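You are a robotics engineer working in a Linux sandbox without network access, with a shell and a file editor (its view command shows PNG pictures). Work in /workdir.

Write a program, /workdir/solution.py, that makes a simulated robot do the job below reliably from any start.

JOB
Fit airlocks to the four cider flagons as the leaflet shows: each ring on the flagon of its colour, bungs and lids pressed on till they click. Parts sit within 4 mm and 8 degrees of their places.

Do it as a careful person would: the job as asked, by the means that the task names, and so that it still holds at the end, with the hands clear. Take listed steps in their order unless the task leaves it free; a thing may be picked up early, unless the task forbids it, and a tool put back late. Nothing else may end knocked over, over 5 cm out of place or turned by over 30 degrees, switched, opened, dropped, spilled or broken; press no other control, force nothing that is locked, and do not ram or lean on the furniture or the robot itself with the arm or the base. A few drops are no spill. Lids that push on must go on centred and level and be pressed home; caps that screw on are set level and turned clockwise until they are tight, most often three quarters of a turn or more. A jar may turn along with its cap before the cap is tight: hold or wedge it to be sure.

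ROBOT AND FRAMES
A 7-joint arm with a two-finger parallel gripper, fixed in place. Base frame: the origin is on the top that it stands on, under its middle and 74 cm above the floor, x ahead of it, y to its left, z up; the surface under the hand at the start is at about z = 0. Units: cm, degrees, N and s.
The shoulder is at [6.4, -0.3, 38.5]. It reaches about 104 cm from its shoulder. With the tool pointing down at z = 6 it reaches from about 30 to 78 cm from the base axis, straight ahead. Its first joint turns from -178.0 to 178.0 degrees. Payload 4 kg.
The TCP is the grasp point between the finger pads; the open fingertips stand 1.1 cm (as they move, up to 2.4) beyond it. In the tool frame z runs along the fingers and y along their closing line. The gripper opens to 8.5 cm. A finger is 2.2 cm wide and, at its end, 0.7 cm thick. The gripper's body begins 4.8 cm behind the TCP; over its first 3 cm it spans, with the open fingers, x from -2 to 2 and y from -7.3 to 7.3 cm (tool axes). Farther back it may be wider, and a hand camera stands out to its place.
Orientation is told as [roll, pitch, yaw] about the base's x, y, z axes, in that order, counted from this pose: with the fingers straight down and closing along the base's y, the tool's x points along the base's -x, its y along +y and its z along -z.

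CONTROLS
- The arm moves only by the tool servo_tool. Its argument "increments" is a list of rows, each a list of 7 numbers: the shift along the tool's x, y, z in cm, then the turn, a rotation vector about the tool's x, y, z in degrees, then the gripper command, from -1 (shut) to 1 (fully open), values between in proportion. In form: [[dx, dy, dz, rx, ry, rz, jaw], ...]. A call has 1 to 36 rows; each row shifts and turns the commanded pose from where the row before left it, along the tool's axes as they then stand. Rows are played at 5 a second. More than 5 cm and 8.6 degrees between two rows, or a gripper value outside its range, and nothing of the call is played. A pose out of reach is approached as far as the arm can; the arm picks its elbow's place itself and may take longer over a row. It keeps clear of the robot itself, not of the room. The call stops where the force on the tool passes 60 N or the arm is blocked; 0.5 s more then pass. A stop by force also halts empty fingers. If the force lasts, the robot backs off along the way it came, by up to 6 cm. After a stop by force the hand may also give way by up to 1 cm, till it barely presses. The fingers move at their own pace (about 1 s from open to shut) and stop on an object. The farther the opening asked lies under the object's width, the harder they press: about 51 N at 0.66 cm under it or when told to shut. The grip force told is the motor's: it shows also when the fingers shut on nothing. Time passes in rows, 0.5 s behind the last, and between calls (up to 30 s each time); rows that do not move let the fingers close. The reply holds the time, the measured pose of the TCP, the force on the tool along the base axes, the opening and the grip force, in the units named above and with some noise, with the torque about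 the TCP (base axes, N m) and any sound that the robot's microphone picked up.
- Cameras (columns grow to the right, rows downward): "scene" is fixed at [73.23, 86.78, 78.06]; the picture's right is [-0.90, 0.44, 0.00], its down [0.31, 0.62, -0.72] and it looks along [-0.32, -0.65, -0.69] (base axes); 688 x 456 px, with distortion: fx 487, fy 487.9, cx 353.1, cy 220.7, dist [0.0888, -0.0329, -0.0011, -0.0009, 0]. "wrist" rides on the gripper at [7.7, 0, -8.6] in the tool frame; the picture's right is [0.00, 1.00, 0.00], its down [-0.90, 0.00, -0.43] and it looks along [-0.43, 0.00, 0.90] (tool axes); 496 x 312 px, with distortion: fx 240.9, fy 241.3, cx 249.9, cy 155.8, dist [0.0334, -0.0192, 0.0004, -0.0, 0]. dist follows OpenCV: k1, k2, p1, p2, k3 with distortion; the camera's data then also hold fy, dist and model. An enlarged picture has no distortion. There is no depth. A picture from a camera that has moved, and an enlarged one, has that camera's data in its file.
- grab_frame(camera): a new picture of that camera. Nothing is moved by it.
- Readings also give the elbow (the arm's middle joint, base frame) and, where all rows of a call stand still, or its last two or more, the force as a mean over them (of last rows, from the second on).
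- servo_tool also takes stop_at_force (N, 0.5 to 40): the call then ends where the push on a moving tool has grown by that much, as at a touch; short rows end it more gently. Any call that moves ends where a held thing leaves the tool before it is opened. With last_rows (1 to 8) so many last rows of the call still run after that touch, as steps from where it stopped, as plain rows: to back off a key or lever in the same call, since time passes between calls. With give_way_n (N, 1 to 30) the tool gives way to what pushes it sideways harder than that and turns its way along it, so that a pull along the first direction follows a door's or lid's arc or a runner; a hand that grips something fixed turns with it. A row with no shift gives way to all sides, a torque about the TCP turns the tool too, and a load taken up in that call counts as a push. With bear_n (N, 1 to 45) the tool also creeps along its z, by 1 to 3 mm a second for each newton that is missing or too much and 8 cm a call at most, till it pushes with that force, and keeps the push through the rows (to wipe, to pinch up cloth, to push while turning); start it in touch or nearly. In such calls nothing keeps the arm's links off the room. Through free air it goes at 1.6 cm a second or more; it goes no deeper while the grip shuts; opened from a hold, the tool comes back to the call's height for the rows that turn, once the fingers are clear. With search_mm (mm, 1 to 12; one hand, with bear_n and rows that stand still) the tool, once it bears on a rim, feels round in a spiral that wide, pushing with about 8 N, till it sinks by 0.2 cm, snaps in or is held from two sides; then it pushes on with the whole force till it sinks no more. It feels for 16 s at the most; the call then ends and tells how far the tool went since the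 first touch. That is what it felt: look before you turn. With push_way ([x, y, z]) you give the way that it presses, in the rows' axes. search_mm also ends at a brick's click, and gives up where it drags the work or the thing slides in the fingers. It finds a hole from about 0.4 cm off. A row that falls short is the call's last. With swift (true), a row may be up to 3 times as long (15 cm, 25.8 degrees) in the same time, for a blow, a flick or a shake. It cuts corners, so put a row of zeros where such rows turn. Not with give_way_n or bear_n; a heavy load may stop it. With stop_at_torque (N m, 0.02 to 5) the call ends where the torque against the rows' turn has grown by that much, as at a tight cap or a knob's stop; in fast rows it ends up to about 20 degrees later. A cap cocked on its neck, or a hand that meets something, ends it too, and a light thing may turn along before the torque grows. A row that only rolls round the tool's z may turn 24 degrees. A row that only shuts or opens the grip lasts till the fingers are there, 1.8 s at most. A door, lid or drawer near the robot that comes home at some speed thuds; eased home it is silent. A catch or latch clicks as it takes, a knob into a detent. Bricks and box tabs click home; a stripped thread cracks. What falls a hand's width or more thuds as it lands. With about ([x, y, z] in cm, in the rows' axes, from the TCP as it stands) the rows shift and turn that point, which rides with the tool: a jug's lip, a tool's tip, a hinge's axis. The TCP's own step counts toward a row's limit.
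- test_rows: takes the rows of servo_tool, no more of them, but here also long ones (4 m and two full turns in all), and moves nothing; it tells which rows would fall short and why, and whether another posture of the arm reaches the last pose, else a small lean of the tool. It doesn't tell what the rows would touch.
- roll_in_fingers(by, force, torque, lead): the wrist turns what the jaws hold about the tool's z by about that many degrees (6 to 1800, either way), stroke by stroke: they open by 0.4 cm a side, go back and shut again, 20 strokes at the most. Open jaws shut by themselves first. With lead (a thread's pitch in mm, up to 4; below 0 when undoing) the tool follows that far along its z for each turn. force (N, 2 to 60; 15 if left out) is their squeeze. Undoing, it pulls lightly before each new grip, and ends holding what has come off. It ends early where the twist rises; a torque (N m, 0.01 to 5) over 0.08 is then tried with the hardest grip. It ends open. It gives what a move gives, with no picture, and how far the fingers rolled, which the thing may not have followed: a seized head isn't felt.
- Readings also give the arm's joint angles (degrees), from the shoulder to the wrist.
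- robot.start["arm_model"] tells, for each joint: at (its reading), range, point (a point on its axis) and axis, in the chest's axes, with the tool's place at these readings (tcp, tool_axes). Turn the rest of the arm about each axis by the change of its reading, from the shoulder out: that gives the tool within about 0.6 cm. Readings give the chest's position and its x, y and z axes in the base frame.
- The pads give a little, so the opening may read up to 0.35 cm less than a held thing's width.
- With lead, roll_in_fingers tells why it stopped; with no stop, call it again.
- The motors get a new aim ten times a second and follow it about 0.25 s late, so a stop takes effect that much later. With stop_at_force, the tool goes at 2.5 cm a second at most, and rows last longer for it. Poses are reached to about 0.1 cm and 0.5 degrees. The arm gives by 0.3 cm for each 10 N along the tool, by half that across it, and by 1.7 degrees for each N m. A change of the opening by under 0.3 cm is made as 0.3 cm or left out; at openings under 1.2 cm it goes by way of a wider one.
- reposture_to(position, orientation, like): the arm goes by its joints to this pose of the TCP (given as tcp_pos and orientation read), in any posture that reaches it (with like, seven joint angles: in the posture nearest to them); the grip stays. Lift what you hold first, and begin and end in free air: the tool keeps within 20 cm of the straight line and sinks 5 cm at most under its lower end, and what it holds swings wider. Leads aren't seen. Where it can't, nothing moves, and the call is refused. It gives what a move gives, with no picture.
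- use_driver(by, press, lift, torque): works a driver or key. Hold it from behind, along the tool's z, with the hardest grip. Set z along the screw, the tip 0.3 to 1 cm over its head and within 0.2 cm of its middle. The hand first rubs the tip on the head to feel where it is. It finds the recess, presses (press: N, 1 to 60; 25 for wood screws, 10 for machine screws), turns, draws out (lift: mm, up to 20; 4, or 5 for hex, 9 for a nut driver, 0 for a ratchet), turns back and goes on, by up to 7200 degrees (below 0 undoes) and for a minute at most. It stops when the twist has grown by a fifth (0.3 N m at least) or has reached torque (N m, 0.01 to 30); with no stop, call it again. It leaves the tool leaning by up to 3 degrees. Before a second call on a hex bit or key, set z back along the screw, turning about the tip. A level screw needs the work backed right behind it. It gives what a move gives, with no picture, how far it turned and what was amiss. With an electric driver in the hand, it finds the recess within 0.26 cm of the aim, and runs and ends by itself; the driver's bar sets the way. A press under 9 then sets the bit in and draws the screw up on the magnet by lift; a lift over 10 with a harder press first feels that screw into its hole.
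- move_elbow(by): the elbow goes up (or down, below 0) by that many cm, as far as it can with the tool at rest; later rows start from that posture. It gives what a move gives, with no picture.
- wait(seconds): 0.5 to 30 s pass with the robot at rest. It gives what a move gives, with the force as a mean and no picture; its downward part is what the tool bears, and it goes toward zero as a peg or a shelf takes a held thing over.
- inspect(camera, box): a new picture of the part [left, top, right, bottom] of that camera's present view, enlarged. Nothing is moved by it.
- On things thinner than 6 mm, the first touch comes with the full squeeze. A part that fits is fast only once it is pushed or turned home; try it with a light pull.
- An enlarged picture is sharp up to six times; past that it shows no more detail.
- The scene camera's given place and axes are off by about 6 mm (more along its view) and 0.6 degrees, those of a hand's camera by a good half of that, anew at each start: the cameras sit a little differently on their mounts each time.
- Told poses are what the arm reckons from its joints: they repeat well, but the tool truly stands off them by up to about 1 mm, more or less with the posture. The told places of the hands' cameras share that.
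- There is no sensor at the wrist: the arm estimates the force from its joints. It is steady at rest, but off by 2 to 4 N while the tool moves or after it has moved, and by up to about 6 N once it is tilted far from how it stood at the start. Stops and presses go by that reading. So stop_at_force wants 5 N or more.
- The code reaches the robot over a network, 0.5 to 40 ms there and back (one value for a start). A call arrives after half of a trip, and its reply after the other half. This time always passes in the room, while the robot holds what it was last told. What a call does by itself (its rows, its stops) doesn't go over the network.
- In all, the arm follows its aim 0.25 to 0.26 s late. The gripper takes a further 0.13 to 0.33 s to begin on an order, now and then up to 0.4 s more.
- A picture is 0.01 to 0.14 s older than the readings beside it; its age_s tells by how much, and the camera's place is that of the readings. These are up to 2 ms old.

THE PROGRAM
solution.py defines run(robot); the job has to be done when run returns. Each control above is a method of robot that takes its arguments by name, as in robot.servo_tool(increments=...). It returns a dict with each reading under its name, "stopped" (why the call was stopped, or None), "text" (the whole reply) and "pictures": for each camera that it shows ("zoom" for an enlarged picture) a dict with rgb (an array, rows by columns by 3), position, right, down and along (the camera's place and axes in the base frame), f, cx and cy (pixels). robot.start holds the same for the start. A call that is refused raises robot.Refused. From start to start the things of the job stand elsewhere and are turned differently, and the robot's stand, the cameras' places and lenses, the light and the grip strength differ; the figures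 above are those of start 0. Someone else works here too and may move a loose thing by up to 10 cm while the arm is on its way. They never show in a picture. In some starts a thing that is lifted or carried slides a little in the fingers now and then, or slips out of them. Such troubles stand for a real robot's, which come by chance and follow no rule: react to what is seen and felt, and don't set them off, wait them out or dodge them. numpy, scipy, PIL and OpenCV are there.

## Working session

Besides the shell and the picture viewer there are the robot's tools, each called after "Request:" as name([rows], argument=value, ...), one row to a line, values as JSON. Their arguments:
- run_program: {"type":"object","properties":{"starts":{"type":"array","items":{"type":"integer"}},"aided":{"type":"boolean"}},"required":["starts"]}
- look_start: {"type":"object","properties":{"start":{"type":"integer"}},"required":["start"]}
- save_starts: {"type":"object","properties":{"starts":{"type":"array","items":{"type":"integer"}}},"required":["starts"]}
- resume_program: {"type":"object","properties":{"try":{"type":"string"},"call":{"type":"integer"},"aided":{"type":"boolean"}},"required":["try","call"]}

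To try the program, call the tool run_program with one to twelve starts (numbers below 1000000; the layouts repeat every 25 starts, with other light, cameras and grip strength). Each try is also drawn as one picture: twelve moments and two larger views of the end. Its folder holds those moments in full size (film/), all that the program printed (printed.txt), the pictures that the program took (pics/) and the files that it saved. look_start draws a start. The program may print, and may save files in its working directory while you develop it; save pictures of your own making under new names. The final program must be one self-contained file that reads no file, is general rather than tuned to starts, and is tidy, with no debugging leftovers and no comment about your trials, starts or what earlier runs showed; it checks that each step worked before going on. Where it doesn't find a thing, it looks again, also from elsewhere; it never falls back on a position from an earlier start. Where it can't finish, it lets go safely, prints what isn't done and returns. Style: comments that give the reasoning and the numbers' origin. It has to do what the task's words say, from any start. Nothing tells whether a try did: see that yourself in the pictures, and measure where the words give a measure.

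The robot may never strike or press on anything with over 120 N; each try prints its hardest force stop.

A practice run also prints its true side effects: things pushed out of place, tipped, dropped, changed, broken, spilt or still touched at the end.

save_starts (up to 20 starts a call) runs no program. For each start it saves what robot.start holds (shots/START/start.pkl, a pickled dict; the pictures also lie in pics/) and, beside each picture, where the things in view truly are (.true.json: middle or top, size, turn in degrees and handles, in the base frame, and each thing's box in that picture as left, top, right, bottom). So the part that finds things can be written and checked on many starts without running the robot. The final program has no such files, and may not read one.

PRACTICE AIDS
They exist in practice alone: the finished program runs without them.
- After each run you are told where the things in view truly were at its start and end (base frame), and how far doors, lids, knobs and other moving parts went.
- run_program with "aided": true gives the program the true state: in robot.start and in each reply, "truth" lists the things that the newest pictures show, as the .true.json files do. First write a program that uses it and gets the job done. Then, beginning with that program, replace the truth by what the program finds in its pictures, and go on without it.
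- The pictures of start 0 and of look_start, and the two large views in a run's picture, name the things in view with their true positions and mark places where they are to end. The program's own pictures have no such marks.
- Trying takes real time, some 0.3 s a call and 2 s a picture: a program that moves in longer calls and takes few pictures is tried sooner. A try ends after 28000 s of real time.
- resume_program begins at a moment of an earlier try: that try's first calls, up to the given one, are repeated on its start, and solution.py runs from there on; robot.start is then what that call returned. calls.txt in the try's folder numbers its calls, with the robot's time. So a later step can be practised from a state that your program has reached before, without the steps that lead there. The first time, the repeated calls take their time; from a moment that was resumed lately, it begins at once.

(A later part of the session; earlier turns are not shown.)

```bash
cd /workdir && cat src/5_parts.py src/6_plan.py
```

```text
# ---------------------------------------------------------------------------------------------------------
# The parts, and what is known of the whole bench
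# ---------------------------------------------------------------------------------------------------------

# Scores: parts in plain sight get about 1, those in glare or shade down to 0.6, chance finds seldom more than that.
LIKELY, SURE = 0.58, 0.8


@dataclass(eq=False)
class Part:
    """A part as last seen: origin is the middle of its foot."""
    shape: Shape
    colour: str
    origin: np.ndarray
    axis: np.ndarray
    score: float = 0.0  # how plainly it was seen, 0 to 1
    detail: float = 0.0  # pixels to the cm in the best picture of it
    tries: int = 0  # how often the hand has gone for it

    def __str__(self):
        return f"{self.colour} ring" if self.shape is RING else self.shape.name

    @property
    def upright(self):
        return self.axis[2] > 0.9

    @property
    def frame(self):
        return frame_of(self.axis)

    @property
    def middle(self):
        return self.origin + self.axis * self.shape.height / 2

    @property
    def marks(self):
        a = np.linspace(0, 2 * np.pi, 10, endpoint=False)
        return self.origin + np.vstack([np.c_[r * np.cos(a), r * np.sin(a), z + 0 * a]
                                        for r, z in self.shape.marks]) @ self.frame.T

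    @property
    def body(self):
        if abs(self.axis[2]) > 0.99:
            ends = [sorted(self.origin[2] + self.axis[2] * np.array(wall[1:])) for wall in self.shape.walls]
            return Obstacles([(*self.origin[:2], wall[0], *z) for wall, z in zip(self.shape.walls, ends)])
        return Obstacles([], [(self.origin + self.axis * (low + high) / 2, self.frame, np.array([r, r, (high - low) / 2]))
                              for r, low, high in self.shape.walls])

    @property
    def balls(self):
        """Balls (x, y, z, radius) that fill its walls."""
        a = np.linspace(0, 2 * np.pi, 10, endpoint=False)
        points = np.vstack([np.c_[(r - 0.45) * np.cos(a), (r - 0.45) * np.sin(a), z + 0 * a]
                            for r, low, high in self.shape.walls for z in np.linspace(low + 0.45, high - 0.45, 2 + int((high - low) / 3))])
        return np.c_[self.origin + points @ self.frame.T, np.full(len(points), 0.5)]

    def carried(self, pos, axes):
        """A part that is told in the tool frame, in the base frame."""
        return self.moved(pos + axes @ self.origin, axes @ self.axis)

    def held(self, pos, axes):
        """The inverse of carried()."""
        return self.moved((self.origin - pos) @ axes, self.axis @ axes)

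    def moved(self, origin, axis=None):
        return replace(self, origin=origin, axis=self.axis if axis is None else axis)

    def spun(self, degrees):
        """Turned about the upright line through its middle."""
        axis = turn("z", degrees) @ self.axis
        return self.moved(self.middle - axis * self.shape.height / 2, axis)

    def overlaps(self, other):
        core = np.vstack([(self.marks + self.middle) / 2, self.middle])
        return other.body.distance(core).min() < 0 or np.hypot(*(self.middle - other.middle)[:2]) < 1.9

    def spill(self, view, others):
        """How much of its colour a picture shows just outside the part, where there should be none."""
        a = np.linspace(0, 2 * np.pi, 16, endpoint=False)
        skin = np.vstack([np.c_[(r + 0.7) * np.cos(a), (r + 0.7) * np.sin(a), z + 0 * a]
                          for r, low, high in self.shape.walls for z in (low - 0.3, (low + high) / 2, high + 0.3)])
        skin = self.origin + skin @ self.frame.T
        halo = skin[cv2.convexHull(np.float32(view.project(skin)), returnPoints=False).ravel()]
        halo = halo[~hidden(view, halo, others)]
        colour = view.colour(self.colour if self.colour in HUES else "plastic")
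        return sample(colour, view.project(halo)).sum() / max(len(halo), 1)

    def shows_in(self, view, others):
        """Whether a picture should show nearly all of it."""
        rim = self.middle + self.shape.radius * np.array([[1, 0, 0], [-1, 0, 0], [0, 1, 0], [0, -1, 0]])
        return hidden(view, np.vstack([self.marks, rim, rim]), others).mean() < 0.15

    def sought(self, view, reach, others):
        """The part, shifted over the bench by up to reach to where its edges and its colour fit a picture best."""
        marks = self.marks[~hidden(view, self.marks)] - self.origin

        def fill(origin, shifts):
            return 0.2 + 0.8 * sample(view.colour(self.colour), view.shifted(origin + marks, shifts)).sum(1) / max(len(marks), 1)

        origin, score = best_shift(self.shape, view, self.origin, self.frame, reach, others, fill)
        score *= (1 - self.moved(origin).spill(view, others)) / self.shape.plainness
        return replace(self, origin=origin, score=score, detail=view.scale(self.middle))


def measure(part, view, others, ways, pivot, spread, shape=None, squash=np.eye(3)):
    """A part's pose fitted to an enlarged picture, and the share of its outline that was found there.

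    It may shift along the three ways, and turn at the pivot about the last of them and about the line square to
    that and to its axis; spread tells how far for each of these five. The first two shifts and the first turn
    are searched that far, the rest is only refined. squash is what a grip does to a soft part.
    """
    shape, side = shape or part.shape, unit(np.cross(ways[2], part.axis) + 1e-6 * ways[0])

    def pose(x):
        turned = Rotation.from_rotvec(x[3] * ways[2] + x[4] * side, degrees=True).as_matrix()
        return pivot + x[:3] @ ways + turned @ (part.origin - pivot), squash @ turned @ part.frame

    def refined(x, rounds):
        for reaches in rounds:  # what is hidden is worked out anew in between
            edges = outline(shape, view, *pose(x), others)
            if len(edges.points) < 20:
                return 0.0, x
            x, (share,) = fit_edges([edges], lambda x: [pose(x)], x, spread, reaches)
        return share, x

    searched = []
    for angle in 3.0 * np.arange(-(spread[3] // 3), spread[3] // 3 + 1):
        origin, frame = pose(np.array([0, 0, 0, angle, 0]))
        found, score = best_shift(shape, view, origin, frame, spread[0], others, ways=ways[:2])
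        searched.append((score, np.r_[ways @ (found - origin), angle, 0]))
    # A round thing's many edges lie close together and a fit can catch on the wrong ones, so it is begun from the
    # best finds and from where the part is expected. Of fits that are about as good, the one nearest that wins.
    starts = [x for _, x in sorted(searched, key=lambda f: -f[0])[:4]]
    starts += [np.r_[shift, 0, 0, 0] for shift in 0.13 * np.array([(0, 0), (1, 0), (-1, 0), (0, 1), (0, -1)])]
    fits = [refined(x, ((11, 7, 4.5), (3, 2, 2))) for x in starts] + [refined(x, ((4, 3), (2, 2))) for x in starts[:5]]
    share, x = max(fits, key=lambda f: f[0] - 0.1 * np.linalg.norm(f[1] / np.maximum(spread, 0.3)))
    origin, frame = pose(x)
    return part.moved(origin, unit(frame[:, 2])), share


def resting(shape, bearings=np.arange(0, 360, 20.0)):
    """The ways in which a shape can rest on the bench: its axis, and the height of its origin. Upright is first."""
    yield UP, 0.0
    if shape is not RING:  # a ring is the same either way up, and doesn't stay on its edge
        yield -UP, shape.height
        for bearing in bearings:
            yield turn("z", bearing)[:, 0], shape.radius


def spot(view, known, fixtures):
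    """The parts in a picture, other than the known ones: each patch of a part's colour is tried for that part."""
    scale = view.focal[0] / view.eye[2]
    seeds = []
    for shape in PARTS:
        for colour in shape.colours:
            patch = cv2.GaussianBlur(view.colour(colour), (0, 0), (0.7 if shape is RING else 0.5) * shape.radius * scale)
            peaks = (patch > 0.15) & (patch >= cv2.dilate(patch, np.ones((int(2 * scale) | 1,) * 2)))
            labels, count = ndimage.label(peaks)
            seeds += [(shape, colour, np.array(p[::-1])) for p in ndimage.center_of_mass(peaks, labels, range(1, count + 1))]
    found = []
    for shape, colour, pixel in seeds:
        ray = view.rays(pixel)[0]
        if ray[2] > -0.45:
            continue
        line = view.eye + ray * (np.arange(0.3, 22, 0.4)[:, None] - view.eye[2]) / ray[2]
        if hidden(view, line[2:3], fixtures)[0] or any(p.body.distance(line).min() < 0.3 for p in known):
            continue
        tries = []
        for axis, height in resting(shape):
            part = Part(shape, colour, height * UP, axis)
            middle = part.marks.mean(0)
            part = part.moved(part.origin + view.on_level(pixel, middle[2])[0] - middle)
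            tries.append(part.sought(view, 0.9 * shape.radius, fixtures))
            tries[-1].score *= 1.0 if axis is UP else 0.9  # of many tries, one fits by chance
            if tries[0].score > SURE or tries[0].score < 0.1 and len(tries) > 8 and max(t.score for t in tries) < 0.15:
                break
        best = max(tries, key=lambda t: t.score)
        if abs(best.axis[2]) < 0.5 and best.score > 0.25:
            tries = [best.spun(by).sought(view, 0.5, fixtures) for by in range(-12, 13, 4)]
            best = max(tries, key=lambda t: t.score)
            best.score *= 0.9
        found.append(best)
    parts = []
    for part in sorted(found, key=lambda p: -p.score):
        rivals = sum((p.body for p in parts), Obstacles())
        # Half of an upright part is enough to know it by; but a piece of anything fits one of the other poses.
        shown = hidden(view, part.marks, fixtures + rivals).mean() < 0.5 and (part.upright or part.shows_in(view, fixtures))
        free = fixtures.distance(part.middle) > 0 and not any(part.overlaps(p) for p in parts + known)
        if part.score > LIKELY and shown and free and np.linalg.norm(part.middle - SHOULDER) < ARM_REACH:
            parts.append(part)
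    return parts


@dataclass(eq=False)
class Flagon:
    colour: str
    place: np.ndarray
    fitted: list = field(default_factory=list)


class Bench:
    """Where things are. The loose parts are kept up to date from every wide picture."""

    def __init__(self, middle, bearing, leaflet, block):
        self.flagons = [Flagon("", place) for place in row_places(middle, bearing)]
        self.leaflet, self.block = leaflet, block  # each a place and a bearing
        self.loose = []
        self.felt = Obstacles()  # where the fingers met something that the pictures didn't show

    @property
    def row(self):
        """The tray's middle and axes."""
        places = np.array([f.place for f in self.flagons])
        return places.mean(0), turn("z", np.degrees(np.arctan2(*(places[3] - places[0])[1::-1])))

    def fixtures(self, without=None):
        """All that isn't loose; of one flagon the neck and what is fitted to it may be left out."""
        middle, axes = self.row
        foot, facing = self.leaflet[0], turn("z", self.leaflet[1])
        boxes = [*((middle + tray * UP / 2, axes, tray * [1, 1, 0.5]) for tray in (TRAY, TRAY_FOOT)),
                 (self.block[0] + BLOCK_TOP * UP / 2, turn("z", self.block[1]), np.array([6.1, 6.1, BLOCK_TOP / 2])),
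                 (foot + facing @ [0, -7.8, 13.0], facing @ turn("x", -60), np.array([21.3, 15.4, 0.5])),
                 (foot + facing @ [0, -10, 0], facing, np.array([21.3, 10, 0.3])),  # the leaflet's base
                 (foot + facing @ [0, -36, 50], facing, np.array([200, 10, 150]))]  # the wall, a little behind that
        solid = STAND + Obstacles([], boxes)
        for flagon in self.flagons:
            steps = [(FLAGON_RADIUS, 9.0), (3.6, 9.8)] + ([] if flagon is without else [(2.6, 10.3), (1.9, NECK_TOP)])
            solid += Obstacles([(*flagon.place[:2], radius, 0, top) for radius, top in steps])
            solid = sum((part.body for part in flagon.fitted if flagon is not without), solid)
        return solid

    def obstacles(self, without=None):
        """Everything but the top of one flagon, or but one part and the top of the flagon that it sits on."""
        flagon = without
        if isinstance(without, Part):
            flagon = next((f for f in self.flagons if np.hypot(*(f.place - without.middle)[:2]) < 2.5), None)
        return sum((part.body for part in self.loose if part is not without), self.fixtures(flagon) + self.felt)

    def free_places(self):
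        """Places on the bench with room for the hand all round, at an easy reach; the best come first."""
        middle, axes = self.row
        places = middle + np.column_stack(grid(np.arange(-44, 45, 4.0), np.arange(-16, 25, 4.0), [0])) @ axes.T
        room = np.minimum(self.obstacles().distance(places + 2 * UP), self.fixtures().distance(places + 9 * UP) - 3)
        merit = np.minimum(room, 13) - 0.2 * np.abs(np.linalg.norm(places, axis=1) - 50)
        chosen = []
        for i in np.argsort(-merit):
            if room[i] > 6 and all(np.linalg.norm(places[i] - place) > 15 for place in chosen):
                chosen.append(places[i])
        return chosen

    def airspace(self):
        """What to keep clear of on the way: parts get moved, so a cup may stand anywhere."""
        return self.fixtures() + Obstacles([(0, 0, 200, 0, CUP.height)])

    def update(self, view):
        """Checks the loose parts against a wide picture: those that have gone are struck off, new ones are added."""
        fixtures, doubted = self.fixtures(), []
        for part in self.loose:
            others = self.obstacles(part)
            detail = view.scale(part.middle) * max(unit(view.eye - part.middle)[2], 0)
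            if detail > min(0.5 * part.detail, 5) and part.shows_in(view, others):
                again = part.sought(view, 0.8, others)
                if again.score < SURE:
                    doubted.append((part, again))
                if again.score > LIKELY and again.detail > 0.9 * part.detail:
                    part.origin, part.score, part.detail = again.origin, again.score, again.detail
        known = [p for p in self.loose if all(p is not part for part, _ in doubted)]
        new = spot(view, known, fixtures)
        for part, again in doubted:
            rivals = [p for p in new if p.overlaps(part) or hidden(view, part.marks, p.body).mean() > 0.5]
            if again.score > 0.7 * LIKELY and all(again.score > p.score - 0.08 for p in rivals):
                known.append(part)
                new = [p for p in new if p not in rivals]
        self.loose = known + new


# ---------------------------------------------------------------------------------------------------------
# Grasps. The fingers always close across a part's wall, so a grasp is told by one angle: the slant of the
# fingers against the part's axis. The same slant has to suit both where the part lies and where it goes.
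# ---------------------------------------------------------------------------------------------------------

OVER_ALL = CUP.height + 2.0  # over this height the fingers and their load meet no loose part
SPINS = np.arange(0, 360, 7.5)


@dataclass
class Reach:
    """A pose of the tool at a part, and the straight way by which the hand comes and goes."""
    cost: float
    pos: np.ndarray
    axes: np.ndarray
    back: np.ndarray  # from pos to the other end of that way
    opening: float
    spin: float


def holds(part):
    """The ways to hold a part: each the part as it would sit in the tool frame, and a cost. The best come first."""
    shape, found = part.shape, []
    radius, low, high = shape.walls[0]
    lean = angle_between(part.axis, UP)
    for slant, aside in product(np.arange(-180, 180, 7.5), (0, -0.5, 0.5)):
        tilt, sine = abs(abs(slant) - lean), np.sin(np.radians(slant))
        if tilt > 65 or aside * sine > 0.01:
            continue
        # The pads are 2.2 wide: a slanted one is set back till its leading corner is where a straight one ends,
        # and reaches 0.85 past the part's axis. Where room is short, they may hold it up to 0.5 off their middle.
        z = shape.reach + 1.1 * abs(sine) if abs(slant) <= 90 else min(high - 0.25, low + 3) - 1.1 * abs(sine)
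        axes = tool_axes(0, slant)
        pos = np.array([0.85 * sine + aside, 0, z]) - fingertip(2 * radius) * axes[:, 2]
        # Upright is best. With a slant above 0 the camera hangs low and sees the work flatly.
        cost = (slant / 30) ** 2 + (tilt / 30) ** 2 + max(slant, 0) / 25 + 0.02 * abs(slant) + 3 * abs(aside)
        found.append((part.moved(np.zeros(3), UP).held(pos, axes), cost))
    return sorted(found, key=lambda f: f[1])


def tool_poses(held, part, spins):
    """The poses of the tool that bring a held part to the pose of `part`, for each spin about its axis."""
    side = unit(np.cross([0.0, 1.0, 0.0], held.axis))
    axes = part.frame @ turn("z", spins) @ np.array([side, np.cross(held.axis, side), held.axis])
    return part.origin - axes @ held.origin, axes


def lowest_tip(pos, axes, opening):
    """The height of the fingertips' lowest corner."""
    corners = np.column_stack(grid([-1.1, 1.1], [-opening / 2 - 0.7, opening / 2 + 0.7], [fingertip(opening)]))
    return pos[..., 2] + (axes[..., 2, :] @ corners.T).min(-1)


def best_reach(held, part, obstacles, now, rise=None, spins=SPINS):
    """The best way to bring the hand to a part, or a held part to its place; None if there is none.

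    The way leads straight up by `rise` if that is given; else, up or back along the fingers, over all parts.
    """
    width = 2 * part.shape.radius
    pos, axes = tool_poses(held, part, spins)
    q = posture(pos, axes)
    fit = reachable(q) & (lowest_tip(pos, axes, width) > 0.12) & (lowest_tip(pos, axes, width + 1.2) > 0.12)
    pos, axes, q, spins = pos[fit], axes[fit], q[fit], np.array(spins)[fit]
    if not len(pos):
        return None
    # Near a straight wrist, or near a joint's end, small corrections need large turns of the joints.
    ease = (0.002 * np.abs(q - now).sum(1) + 0.06 * np.maximum(20 - np.abs(q[:, 5]), 0)
            + 0.05 * np.maximum(12 - np.minimum(q - JOINT_LOW, JOINT_HIGH - q)[:, [0, 1, 3, 4, 5, 6]].min(1), 0))
    ways = [np.tile(UP, (len(pos), 1))] + ([] if rise else [-axes[..., 2]])
    best = None
    for way in ways:
        climb = rise or OVER_ALL - np.minimum(lowest_tip(pos, axes, width), part.balls[:, 2].min() - 0.5)
        back = way * (climb / np.maximum(way[:, 2], 0.35))[:, None]
        shifts = back[:, None] * np.linspace(0, 1, 8)[:, None] ** 1.5
        stops, turns = pos[:, None] + shifts, np.repeat(axes[:, None], 8, 1)
        # A part may stand as close to other things as it likes, so long as it doesn't get closer on its way.
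        room = obstacles.near(part.middle, 20).distance(part.balls[:, :3] + shifts[:, :, None]).min(-1) - 0.5
        usable = ((room > np.minimum(room[:, :1] - 0.15, 0.4)).all(1) & (room[:, 0] > -0.4) & (way[:, 2] > 0.35)
                  & reachable(posture(stops, turns)).all(1))
        for spare in (2.0, 1.3, 0.8):
            least = ease + 1.5 * (2.0 - spare) + 0.2 * (1 - way[:, 2])
            left = np.flatnonzero(usable & (least < (best.cost if best else np.inf)))
            if len(left):
                gap = obstacles.clearance(stops[left], turns[left], width + spare).min(1)
                cost = np.where(gap > 0.1, least[left] + 2.5 * np.maximum(1.3 - gap, 0) + 12 * np.maximum(0.5 - gap, 0), np.inf)
                if cost.min() < (best.cost if best else np.inf):
                    i = left[cost.argmin()]
                    best = Reach(cost.min(), pos[i], axes[i], back[i], width + spare, spins[i])
    return best


def best_grasp(part, obstacles, now, onward):
    """The best hold and reach for a part; onward(held) is the cost of going on with a hold, or inf."""
    best = (np.inf, None, None)
    for held, cost in holds(part):
        if cost >= best[0]:
            break
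        reach = best_reach(held, part, obstacles, now)
        if reach and cost + reach.cost < best[0]:
            best = min(best, (cost + reach.cost + onward(held), held, reach), key=lambda b: b[0])
    return best
```

```bash
cd /workdir && cat src/7_job.py; cat dev/hooks.py dev/drop.py dev/v.py dev/logs.py dev/replay.py
```

```text
# ---------------------------------------------------------------------------------------------------------
# The job
# ---------------------------------------------------------------------------------------------------------

class Fitter:
    def __init__(self, robot):
        self.robot = robot
        self.arm = Arm(robot)
        self.eyes = Eyes(robot, self.arm)
        self.bench = None
        self.held = None  # the part in the fingers, in the tool frame
        self.missed = None  # where the hand was when a part went missing

    @property
    def now(self):
        return posture(self.arm.pos, self.arm.axes)

    # ----- Finding things -----

    def find_rig(self):
        """The tray, the leaflet and the block, roughly, from the fixed camera."""
        view = View(self.robot.start["pictures"]["scene"], self.eyes.bench["scene"])
        middle, bearing, plain = find_row([view])
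        leaflet = find_leaflet(view, middle, bearing)
        self.bench = Bench(middle, leaflet[1] + (bearing - leaflet[1] + 90) % 180 - 90, leaflet[:2],
                           find_block(view, middle, bearing)[:2])

    def look_from(self, u, v, z, distance, lean=0, bearing=None):
        """A wide picture of a place that is told in the tray's frame; none if the hand can't get there."""
        middle, axes = self.bench.row
        return [self.eyes.wide()] if self.eyes.go_and_face(middle + axes @ [u, v, z], distance, self.bench, lean, bearing) else []

    def survey(self):
        bench = self.bench
        middle, axes = bench.row
        bearing = np.degrees(np.arctan2(axes[1, 0], axes[0, 0]))
        views = self.look_from(0, 0, NECK_TOP, 26)
        places, plain = find_necks(views[0], middle, bearing)
        for flagon, place in zip(bench.flagons, places):
            flagon.place = place
        # The camera's mount shows in pictures of the necks from all sides; the slanted ones also show the bands.
        for u, distance, lean, side in ((-8, 20, 0, 90), (0, 26, 42, -90), (8, 20, 0, -90), (0, 24, 0, 0), (0, 26, 35, 180), (0, 22, 0, 180)):
            views += self.look_from(u, 0, NECK_TOP, distance, lean, bearing + side)
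        for u, v in ((-36, 17), (-12, 19), (12, 19), (36, 17), (36, -17), (12, -14), (-12, -14), (-36, -17)):
            views += self.look_from(u, v, 0, 38)
        self.eyes.error, places = calibrate(views, [(NECK, place) for place in places])
        bench.leaflet = refine_border(views, LEAFLET, *bench.leaflet)
        bench.block = refine_border(views, BLOCK, *bench.block)
        for flagon, place, colour in zip(bench.flagons, places, read_bands(views, places, None)):
            flagon.place, flagon.colour = place, colour
        for view in views:
            bench.update(view)
        marks = [(p.shape, p.origin) for p in bench.loose if p.axis[2] > 0.99 and p.shape is not CUP]
        self.eyes.error, places = calibrate(views, [(NECK, place) for place in places] + marks)
        for flagon, place in zip(bench.flagons, places):
            flagon.place = place

    def examine(self, part):
        """Looks at a loose part from near, from above and from aside."""
        for lean in (0, 35):
            if part in self.bench.loose and self.eyes.go_and_face(part.middle, 22, self.bench, lean):
                self.bench.update(self.eyes.wide())

    def search(self, wanted, count):
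        """The parts that wanted(part) accepts.

        If fewer than count are known, it looks round where one went missing; if none is known then, all over.
        """
        bench, (middle, axes) = self.bench, self.bench.row
        sights = []
        if self.missed is not None:
            u, v, _ = (self.missed - middle) @ axes
            sights = [(u + du, v + dv, 30, 0, count) for du, dv in ((0, 0), (0, 14), (0, -14), (16, 0), (-16, 0))]
        sights += [(u, v, 30, 0, 1) for v, way in ((10, 1), (-12, -1), (28, 1)) for u in way * np.arange(-45, 46, 18)]
        sights += [(u, v, 30, 0, 1) for u, v in ((-38, -33), (-58, -25), (-60, 5), (38, -33), (58, -25), (60, 5))]
        # The robot's plate overhangs the bench; what lies under its edge shows only to a slanted sight.
        sights += [(*((np.array([x, y, 0]) - middle) @ axes)[:2], 28, 45, 1) for x, y in ((14, -12), (15, 3), (14, 18), (3, -18))]
        sights += [(u, v, 30, 40, 1) for v, way in ((8, 1), (-8, -1)) for u in way * np.arange(-45, 46, 18)]
        for u, v, distance, lean, enough in sights:
            for part in [p for p in bench.loose if wanted(p) and p.detail < 9 and (p.score < LIKELY + 0.1 or not p.upright)]:
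                self.examine(part)
            if sum(map(wanted, bench.loose)) >= enough:
                break
            note('search',u,v)
            for view in self.look_from(u, v, 0, distance, lean):
                bench.update(view)
        self.missed = None
        return list(filter(wanted, bench.loose))

    # ----- Planning -----

    def reach_flagon(self, held, flagon, spins=SPINS):
        """The best way to bring a held part down on a flagon, if there is one; the hand doesn't come from below."""
        shape = held.shape
        if held.axis[2] > 0.1:
            return None
        goal = held.moved(flagon.place + shape.release * UP, UP)
        return best_reach(held, goal, self.bench.obstacles(flagon), self.now, shape.entry - shape.release + 4.5, spins)

    def best_flagon(self, held, flagons):
        """The cost of reaching the easiest of the flagons, and that flagon."""
        reaches = [(self.reach_flagon(held, flagon), flagon) for flagon in flagons]
        return min([(r.cost, f) for r, f in reaches if r], key=lambda c: c[0], default=(np.inf, None))

    def direct(self, part, flagons):
        """The best grasp of those that also suit one of the flagons."""
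        return best_grasp(part, self.bench.obstacles(part), self.now, lambda held: self.best_flagon(held, flagons)[0])

    def berths(self, part, flagons=()):
        """Ways to put a part down on the bench, with the cost of taking it from there to one of the flagons."""
        found = []
        for place in self.bench.free_places()[:3]:
            for axis, height in resting(part.shape, np.arange(0, 360, 45.0)):
                berth = part.moved(place + height * UP - axis * [1, 1, 0] * part.shape.height / 2, axis)
                if axis[2] > -0.5 or not flagons:
                    found.append((berth, self.direct(berth, flagons)[0] if flagons else 1 - axis[2]))
        return [(berth, cost) for berth, cost in found if cost < np.inf]

    def best_berth(self, held, berths):
        """The cost of the easiest of the berths, that berth, and the way to it."""
        obstacles = self.bench.obstacles()
        reaches = [(best_reach(held, berth, obstacles, self.now), berth, cost) for berth, cost in berths]
        return min([(r.cost + cost, b, r) for r, b, cost in reaches if r], key=lambda c: c[0], default=(np.inf, None, None))

    # ----- Picking up and putting down -----

    def pick(self, part, held, reach):
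        """Takes a loose part, after a last look from over it."""
        arm, bench, width = self.arm, self.bench, 2 * part.shape.radius
        part.tries += 1
        arm.opening = reach.opening
        arm.travel(reach.pos + reach.back, reach.axes, bench.airspace())
        bench.update(self.eyes.wide())
        if part not in bench.loose:
            raise Trouble(f"the {part} isn't as it was seen before")
        lies = abs(part.axis[2]) < 0.9
        slope = 15 if lies and part.shape is BUNG else 0.01  # a bung on its side may rest on its plug
        seen, share = measure(part, self.eyes.close(part.balls[:, :3], 1.6), bench.obstacles(part), np.eye(3),
                              part.middle, (0.7, 0.7, 0.02 * slope, 12 if lies else 0.01, slope))
        note('hover',part,part.origin,seen.origin-part.origin,seen.axis,share,held.axis)
        if share < 0.45:
            bench.loose.remove(part)
            raise Trouble(f"the {part} isn't there")
        part.origin, part.axis = seen.origin, seen.axis
        reach = best_reach(held, part, bench.obstacles(part), self.now, spins=[reach.spin])
        if reach is None:
            raise Trouble(f"there is less room round the {part} than it seemed")
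        arm.opening = reach.opening
        arm.settle(reach.pos + reach.back, reach.axes, 0.25)
        near = reach.pos + unit(reach.back) * (part.shape.height - part.shape.reach + 0.6)
        touched = arm.line(near, step=0.5, rest=0, stop_at_force=7) or arm.line(reach.pos, step=0.3, stop_at_force=7)
        if touched:
            tips = arm.pos + np.array([(0, y, fingertip(arm.width)) for y in (-0.5, 0.5)]) * [1, arm.width + 0.7, 1] @ arm.axes.T
            bench.felt += Obstacles([(x, y, 0.2, 0, z) for x, y, z in tips])
        else:
            arm.grip(width - part.shape.squeeze)
        note('grip',touched,arm.pos-reach.pos,arm.width,arm.reply['finger_force'],arm.force)
        if touched or not arm.grips or arm.width > width + 0.35:
            arm.grip(reach.opening)
            arm.line(reach.pos + reach.back)
            bench.update(self.eyes.wide())
            raise Trouble(f"the fingers met something by the {part}" if touched else f"the fingers didn't get the {part}")
        bench.loose.remove(part)
        self.held = part.held(arm.pos, arm.axes)
        self.held.origin[1] = 0.0  # the fingers centre it
        arm.load = self.held.balls
        arm.follow([(reach.pos + 0.6 * UP, reach.axes), (reach.pos + reach.back, reach.axes)], step=1.5)

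    def see_held(self, others=None):
        """Measures how the part sits in the fingers now: it may have slid along the pads or turned between them."""
        arm, part = self.arm, self.held.carried(self.arm.pos, self.arm.axes)
        view = self.eyes.close(part.balls[:, :3], 1.3)
        pads = arm.pos + arm.axes[:, 2] * (fingertip(arm.width) - 0.6)
        # The rubber bung gives in the grip; round, it reads 3.55 between the pads.
        squash = arm.axes @ np.diag([1, min(arm.width / 3.55, 1) if part.shape is BUNG else 1, 1]) @ arm.axes.T
        for spread in ((0.9, 0.9, 0.15, 15, 0.3), (2.0, 2.0, 0.15, 45, 0.3)):
            seen, share = measure(part, view, others, arm.axes.T[[0, 2, 1]], pads, spread, squash=squash)
            note('held',part,seen.held(arm.pos,arm.axes).origin-self.held.origin,angle_between(seen.axis,part.axis),share,arm.width,data=(self.held,seen))
            if share > 0.55:
                self.held = seen.held(arm.pos, arm.axes)
                arm.load = self.held.balls
                return

    def let_go(self, reach, rise=0.0):
        """Opens the fingers and takes the hand away; gives the part as it was left."""
        part, self.held = self.held.carried(self.arm.pos, self.arm.axes), None
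        self.arm.grip(reach.opening)
        self.arm.line(reach.pos + reach.back + rise * UP)
        return part

    def put_down(self, berths):
        """Sets the held part on the bench, to take it anew or to be rid of it."""
        arm, bench = self.arm, self.bench
        self.see_held()
        _, berth, reach = self.best_berth(self.held, berths)
        if berth is None:
            raise Trouble(f"there is no place to put the {self.held} down")
        arm.travel(reach.pos + reach.back, reach.axes, bench.airspace())
        self.see_held()
        reach = best_reach(self.held, berth, bench.obstacles(), self.now, spins=[reach.spin]) or reach
        arm.settle(reach.pos + reach.back, reach.axes, 0.2)
        arm.follow([(reach.pos + 0.8 * UP, reach.axes), (reach.pos - 0.1 * UP, reach.axes)], step=0.3, stop_at_force=7)
        note('put down',berth.origin,berth.axis,arm.pos-reach.pos)
        self.let_go(reach)
        bench.loose.append(berth)

    # ----- Setting on -----

    @staticmethod
    def stack(flagon):
        """The neck with the bung in it, as what hides a part that goes round or into them."""
        return sum((p.body for p in flagon.fitted if p.shape is BUNG), Obstacles([(*flagon.place[:2], 1.85, 0, NECK_TOP)]))

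    def look_at_flagon(self, flagon, reach):
        """Carries the part to where the camera shows the flagon's mouth beside it, and measures both.

        With the hand turned as it will be, the errors of the arm and of the camera are the same for both and drop out.
        """
        arm = self.arm
        mouth = next((p for p in flagon.fitted[::-1] if p.shape in (CUP, BUNG)), Part(NECK, "", flagon.place, UP))
        a = np.linspace(0, 2 * np.pi, 12, endpoint=False)
        rim = mouth.origin + np.c_[2 * np.cos(a), 2 * np.sin(a), np.full(12, mouth.shape.height)]
        aside, airspace = unit(np.cross(reach.axes[:, 1], UP)), self.bench.airspace()
        for shift, lift in product((4, 6, 8, -5, -8), (-1.5, 1.5)):
            pos = reach.pos + reach.back + shift * aside + lift * UP
            others = self.bench.fixtures(flagon) + self.held.carried(pos, reach.axes).body
            if (reachable(posture(pos, reach.axes)) and airspace.clearance(pos, reach.axes, arm.width, arm.load) > 1.5
                    and not hidden(self.eyes.imagine(pos, reach.axes, arm.width), rim, others).any()):
                arm.travel(pos, reach.axes, airspace)
                seen, share = measure(mouth, self.eyes.close(rim, 1.2), others, np.eye(3), mouth.middle,
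                                      (0.6, 0.6, 0.01, 0.01, 0.01), mouth.shape.mouth)
                note('target',shift,lift,seen.origin-mouth.origin,share,data=(mouth,seen))
                if share > 0.5:
                    mouth.origin, flagon.place = seen.origin, seen.origin * [1, 1, 0]
                break
        arm.travel(reach.pos + reach.back - 2 * UP, reach.axes, airspace)
        self.see_held()

    def set_on(self, flagon):
        """Lowers the held part onto a flagon by feel, and lets go of it once it is in."""
        arm, shape = self.arm, self.held.shape
        depth = shape.entry - shape.release

        def short():
            return self.held.carried(arm.pos, arm.axes).origin[2] - shape.release

        for attempt in range(4):
            reach = self.reach_flagon(self.held, flagon)
            if reach is not None:
                self.look_at_flagon(flagon, reach)
                reach = self.reach_flagon(self.held, flagon, [reach.spin])
            if reach is None:
                continue
            arm.settle(reach.pos + (depth + 0.7) * UP, reach.axes, 0.13)
            rest = arm.force.copy()
            st=arm.line(reach.pos - (0 if shape is BELL else 0.25) * UP, step=0.2, stop_at_force=8)
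            note('down',st,arm.pos-reach.pos,arm.force-rest,arm.width,arm.clicks)
            if 0.4 < short() < depth + 0.3 and (shape in (BUNG, CUP) or attempt and shape is not BELL):
                arm.feel_down(12)  # a plug and a stem rub in their holes; from about 16 N the part slides in the grip
                note('feel',arm.pos-reach.pos,arm.force-rest,text=arm.reply['text'])
                self.see_held(self.stack(flagon))
            if short() < min(0.7, 0.55 * depth):
                return self.let_go(reach, 2)
            arm.line(reach.pos + reach.back)
        raise Trouble(f"the {self.held} doesn't go on")

    def press(self, part, flagon):
        """Presses a bung or a lid with the fingertips until it clicks."""
        arm, opening = self.arm, 1.3
        # Both tips come down side by side on its top; where the arm can't stand upright, on their leading corners.
        for slant in (0, -10, 10, -20, 20, -30, 30):
            axes = tool_axes(0, slant)
            tips = (part.shape.height + 1.1 * abs(axes[0, 2])) * UP + np.sign(slant) * np.array([0.8, 0, 0])
            held = part.moved(np.zeros(3), UP).held(tips - fingertip(opening) * axes[:, 2], axes)
            reach = best_reach(held, part.moved(part.origin, UP), self.bench.obstacles(flagon), self.now, rise=3)
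            if reach:
                break
        else:
            raise Trouble(f"the fingers can't get onto the {part}")
        arm.grip(opening)
        arm.travel(reach.pos + reach.back, reach.axes, self.bench.airspace() + part.body)
        arm.settle(reach.pos + 0.7 * UP, reach.axes, 0.15)
        rest, clicks = arm.force[2], arm.clicks
        arm.line(reach.pos - 1.5 * UP, step=0.2, stop_at_force=8)
        # The arm gives by 0.3 cm for each 10 N, so the push grows by 7 N a step. Push fits take 45 N at the most.
        for _ in range(18):
            if arm.clicks > clicks or arm.force[2] - rest > 51 or arm.pos[2] < reach.pos[2] - 1.6:
                break
            arm.line(arm.aim[0] - 0.2 * UP)
        note('press',slant,arm.pos-reach.pos,arm.force[2]-rest,arm.clicks-clicks,'top',arm.pos[2]-fingertip(arm.width),arm.reply['stopped'])
        arm.line(reach.pos + 7 * UP)
        arm.grip(6)

    def see_fitted(self, part, flagon):
        """The part as it sits on the flagon, from where the hand is or else from other sides; None if it isn't there."""
        shape, home = part.shape, part.moved(flagon.place + part.shape.seat * UP, UP)
        others = self.stack(flagon) if shape in (RING, CUP) else None
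        best = (0.0, None)
        for lean, rise in ((None, [0]), (20, [0, 0.8, 1.6, 2.4]), (40, [0, 0.8, 1.6, 2.4])):
            if lean and not self.eyes.go_and_face(home.middle, 21, self.bench, lean):
                continue
            view = self.eyes.close(home.balls[:, :3], 1.6 + max(rise) / 2)
            for z in rise:
                start = home.moved(home.origin + z * UP)
                seen, share = measure(start, view, others, np.eye(3)[[0, 1, 2]], start.middle, (0.7, 0.7, 0.4, 0.01, 0.01), shape.mouth if shape is BELL else None)
                seen, share = measure(seen, view, others, np.eye(3)[[0, 2, 1]], seen.middle, (0.2, 0.2, 0.2, 2.9, 2.9), shape.mouth if shape is BELL else None)
                best = max(best, (share - 0.04 * z, seen), key=lambda b: b[0])
            note('fitted',part,best[1].origin-home.origin,best[1].axis,best[0],data=(home,best[1]))
            if best[0] > 0.55 and self.sits(best[1], flagon, 0.45):
                break
        return best[1] if best[0] > 0.42 else None

    @staticmethod
    def sits(part, flagon, proud):
        """Whether a part is centred and level on a flagon, as the job asks, and at most that far over its seat."""
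        off = part.middle - flagon.place - (part.shape.seat + part.shape.height / 2) * UP
        loose = part.shape is BELL  # it has play in its cup, and its top alone shows little of its slope and height
        return np.hypot(*off[:2]) < 0.4 + 0.2 * loose and off[2] < proud + 0.5 * loose and (loose or angle_between(part.axis, UP) < 8)

    # ----- The steps -----

    def finish(self, part, flagon, clicks):
        """Checks a part that was let go on a flagon, and presses it home if it is one that clicks."""
        shape, seen = part.shape, self.see_fitted(part, flagon)
        for _ in range(3 if shape in (BUNG, LID) else 0):
            if seen and self.arm.clicks == clicks and self.sits(seen, flagon, 0.6 * (shape.entry - shape.seat)):
                self.press(seen, flagon)
                seen = self.see_fitted(part, flagon)
        if seen is None:
            raise Trouble(f"the {part} isn't on its flagon")
        if self.arm.clicks == clicks and (shape in (BUNG, LID) or not self.sits(seen, flagon, 0.45)):
            self.bench.loose.append(replace(seen, score=1.0, detail=np.inf))  # to be taken off and set on anew
            raise Trouble(f"the {part} isn't home")
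        flagon.fitted.append(part.moved(flagon.place + shape.seat * UP, UP))
        self.bench.felt = Obstacles()

    def fit_one(self, parts, waiting):
        """Takes one of the parts to a flagon that waits for it, or else to a place from which it can be taken there."""
        def takers(part):
            return [f for f in waiting if part.shape is not RING or f.colour == part.colour]

        # A part that lies needs the most room round the flagon, so it goes first.
        parts = sorted(parts, key=lambda p: (p.tries, p.upright, -p.score))
        for part in parts:
            _, held, reach = self.direct(part, takers(part))
            note('plan',part,part.origin,part.axis,part.score,_)
            if held is not None:
                self.pick(part, held, reach)
                flagon, clicks = self.best_flagon(held, takers(part))[1], self.arm.clicks
                return self.finish(self.set_on(flagon), flagon, clicks)
        for part in parts:
            berths = self.berths(part, takers(part))
            _, held, reach = best_grasp(part, self.bench.obstacles(part), self.now, lambda h: self.best_berth(h, berths)[0])
            note('detour',part,len(berths),_)
            if held is not None:
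                self.pick(part, held, reach)
                return self.put_down(berths)
        self.bench.felt = Obstacles()
        for part in parts:
            self.examine(part)
        raise Trouble(f"the fingers can't get at the {parts[0]}")

    def empty_hand(self):
        """Puts down what is still in the fingers after a trouble."""
        try:
            self.put_down(self.berths(self.held))
        except Lost:
            self.held, self.missed = None, self.arm.pos

    def step(self, shape):
        """One step of the leaflet, on all the flagons that are ready for it."""
        troubles = 0
        for _ in range(40):
            waiting = [f for f in self.bench.flagons if len(f.fitted) == PARTS.index(shape)]
            colours = [f.colour for f in waiting] if shape is RING else shape.colours
            if not waiting or troubles > 15:
                return
            try:
                parts = self.search(lambda p: p.shape is shape and p.colour in colours, len(waiting))
                if not parts:
                    print(f"No {shape.name} for the {waiting[0].colour} flagon is to be found.")
                    return
                self.fit_one(parts, waiting)
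            except Trouble as trouble:
                print(f"Trying again: {trouble}.")
                note('TROUBLE',trouble,self.arm.pos,text=self.arm.reply['text'])
                troubles += 1
                self.missed = self.arm.pos
                if isinstance(trouble, Lost):
                    self.held = None
                if self.held is not None:
                    self.empty_hand()

    def stand_clear(self):
        pos, axes = tool_pose(self.arm.raised(self.arm.pos, self.arm.axes, 36))
        self.arm.travel(pos, axes, self.bench.airspace())


def run(robot):
    fitter = Fitter(robot)
    fitter.find_rig()
    fitter.survey()
    for shape in PARTS:
        fitter.step(shape)
    fitter.stand_clear()
    for flagon in fitter.bench.flagons:
        if len(flagon.fitted) < len(PARTS):
            print(f"Not done on the {flagon.colour} flagon:", ", ".join(s.name for s in PARTS[len(flagon.fitted):]))


import pickle,time,traceback
np.set_printoptions(precision=2,suppress=True,linewidth=200)
LOG=[]; OUT=open('dev.txt','w'); FIT=[]; DATA=[]; TRUTH=[]
SKIP=('t','tcp_pos','orientation','ft_force','mean force','wrist_torque','grip_width','finger_force','joint angles','elbow','chest position','chest axes')
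def note(*a,data=None,text=None):
    a=[round(float(x),2) if isinstance(x,(float,np.floating)) else (x[:70] if isinstance(x,str) else x) for x in a]
    if text: a.append([l[:330] for l in text.split('\n') if l.split(':')[0] not in SKIP and 'joints allow' not in l and not l.startswith('truth')])
    print(f"[{FIT[0].arm.reply['t']:.0f}|{len(LOG)}]" if FIT else '',*a,file=OUT,flush=True)
    if data: DATA.append((a[0],len(LOG),[(p.shape.name,p.colour,p.origin.copy(),p.axis.copy()) for p in data]))
_wrap=Eyes.wrap
def _logged(self,picture):
    import sys
    fr=sys._getframe(2)
    p=dict(picture); p['rgb']=np.asarray(p['rgb'],np.uint8)
    LOG.append((fr.f_code.co_name,p,self.arm.pos,self.arm.axes,self.arm.width)); return _wrap(self,picture)
Eyes.wrap=_logged
class Spy:
    def __init__(s,r): s.r=r
    def __getattr__(s,n):
        f=getattr(s.r,n)
        if n not in('grab_frame','inspect'): return f
        def g(**k):
            o=f(**k); TRUTH.append((len(LOG)+1,o.get('truth'))); return o
        return g
_str=Arm.straighten
def _s(self,o): note('STRAIGHTEN',self.aim[0],self.pos,text=self.reply['text']); return _str(self,o)
Arm.straighten=_s
_read=Arm.read
def _r(self,reply):
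    o=_read(self,reply)
    for l in reply.get('text','').split('\n'):
        if l.startswith('heard') and 'snap' not in l and FIT: note('HEARD',l,self.pos)
    return o
Arm.read=_r
_init=Fitter.__init__
def _i(self,r): _init(self,r); FIT.append(self)
Fitter.__init__=_i
_survey=Fitter.survey
def _sv(self):
    _survey(self); b=self.bench
    note('survey',self.eyes.error,[(x.colour,x.place[:2].round(1).tolist()) for x in b.flagons],[sum(p.shape is s for p in b.loose) for s in PARTS],[(str(p),p.middle.round(1).tolist(),round(float(p.score),2)) for p in b.loose if p.axis[2]<.9])
Fitter.survey=_sv
_run=run
def run(robot):
    t=time.time()
    try: _run(Spy(robot))
    except Exception: print(traceback.format_exc(),file=OUT); print('CRASH')
    f=FIT[0]; note('real',time.time()-t,'cpu',time.process_time(),[len(x.fitted) for x in f.bench.flagons])
    pickle.dump(dict(log=LOG,data=DATA,truth=TRUTH,bench=f.eyes.bench,error=f.eyes.error,necks=[x.place for x in f.bench.flagons]),open('log.pkl','wb'))

RNG=np.random.default_rng(int(time.time()*1e3)%2**31); CD=[None]; PDROP=0.4
_pick=Fitter.pick
def _p(self,part,held,reach):
    CD[0]=int(RNG.integers(3,34)) if RNG.random()<PDROP*(1 if part.upright and part.tries==0 else .3) else None
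    return _pick(self,part,held,reach)
Fitter.pick=_p
def _servo(s,increments,**k):
    arm=FIT[0].arm
    if arm.load is None or k or CD[0] is None:
        if k and arm.load is not None: CD[0]=None
        return s.r.servo_tool(increments=increments,**k)
    if CD[0]>=len(increments):
        CD[0]-=len(increments); return s.r.servo_tool(increments=increments)
    n=CD[0]; CD[0]=None; jaw=increments[0][6]; name=str(FIT[0].held); kind=FIT[0].held.shape.name
    rows=(increments[:n]+[r[:6]+[min(1,jaw+.3)] for r in (increments[n:]+[[0]*7]*3)[:3]])[-36:] if n<33 else increments[:33]+[[0]*6+[min(1,jaw+.3)]]*3
    s.r.servo_tool(increments=rows)
    o=dict(s.r.servo_tool(increments=[[0]*6+[jaw]]*12)); o['stopped']='dropped by test'
    tr=s.r.grab_frame(camera='scene').get('truth') or []
    known=[p.middle for p in FIT[0].bench.loose]+[p.middle for f in FIT[0].bench.flagons for p in f.fitted]
    mid,ax=FIT[0].bench.row
    note('DROP',name,'from',((np.array(o['tcp_pos'])-mid)@ax).round().tolist(),[(x['name'].split()[-1],((x['centre']-mid)@ax).round(1).tolist(),x['tilt']) for x in tr if min(np.linalg.norm(x['centre']-m) for m in known)>1.0])
    return o
Spy.servo_tool=_servo
import sys; sys.path.insert(0,'/workdir/dev')
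from logs import *
d=pickle.load(open(sys.argv[1],'rb'))
ims=[]
for i in map(int,sys.argv[3:]):
    t,p,pos,ax,w=d['log'][i-1]
    im=np.ascontiguousarray(p['rgb'][:,:,::-1]); cv2.putText(im,f'{i} {t} w{w}',(3,14),0,.5,(0,255,255),1); ims.append(im)
mont(ims,'/tmp/m.png',int(sys.argv[2]))
import sys,pickle,time,json; sys.path.insert(0,'/workdir/dev')
import sol
from sol import *
from mont import mont
np.set_printoptions(precision=3,suppress=True,linewidth=170)
def views(path,tag,err=np.zeros(6)):
    d=pickle.load(open(path,'rb'))
    return [View(p,d['bench']['scene' if t=='scene' else 'wrist'],err,None if t=='scene' else finger_shade(pos,ax,w)) for t,p,pos,ax,w in d['log'] if t==tag],d
def show(v,items,k=1.5):
    im=cv2.resize(v.rgb.astype(np.uint8)[:,:,::-1].copy(),None,fx=k,fy=k,interpolation=cv2.INTER_CUBIC)
    for sh,o,f in items:
        ol=outline(sh,v,o,f)
        for u in (ol.pixels(o,f)[0]+.5)*k-.5: cv2.circle(im,tuple(np.round(u*16).astype(int)),6,(0,255,0),-1,cv2.LINE_AA,4)
    return im
import sys; sys.path.insert(0,'/workdir/dev')
from logs import *
from truth import truth
def setup(run,s):
    d=pickle.load(open(f'runs/{run}_start{s}/log.pkl','rb'))
    st=pickle.load(open(f'shots/{s%25}/start.pkl','rb')); v=View(st['pictures']['scene'],bench_colour(st['pictures']['scene']['rgb']))
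    o,b,sc=find_row([v]); L=find_leaflet(v,o,b); B=find_block(v,o,b)
    bench=Bench(o,L[1],L[:2],B[:2])
    for fl,p in zip(bench.flagons,d['necks']): fl.place=p
    vs=[(t,View(p,d['bench']['wrist'],d['error'],finger_shade(pos,ax,w))) for t,p,pos,ax,w in d['log']]
    return d,bench,vs
if __name__=='__main__':
    d,bench,vs=setup(sys.argv[1],int(sys.argv[2]))
    print([(k,c,t,y) for k,c,t,y in truth(int(sys.argv[2])) if t>5])
    for i,(t,v) in enumerate(vs,1):
        if 'dist' not in v.picture: continue
        before=list(bench.loose); bench.update(v)
        gone=[p for p in before if p not in bench.loose]; new=[p for p in bench.loose if p not in before]
        f=lambda p:f"{p} {p.middle[:2].round().astype(int)} z{p.axis[2]:.0f} s{p.score:.2f}"
        if gone or (new and i>14) or any(p.axis[2]<.9 for p in new): print(i,t,'GONE',[f(p)+f" now {p.sought(v,.8,bench.obstacles(p)).score:.2f} px{v.project(p.middle).round()}" for p in gone],'NEW',[f(p) for p in new if i>14 or p.axis[2]<.9])
```

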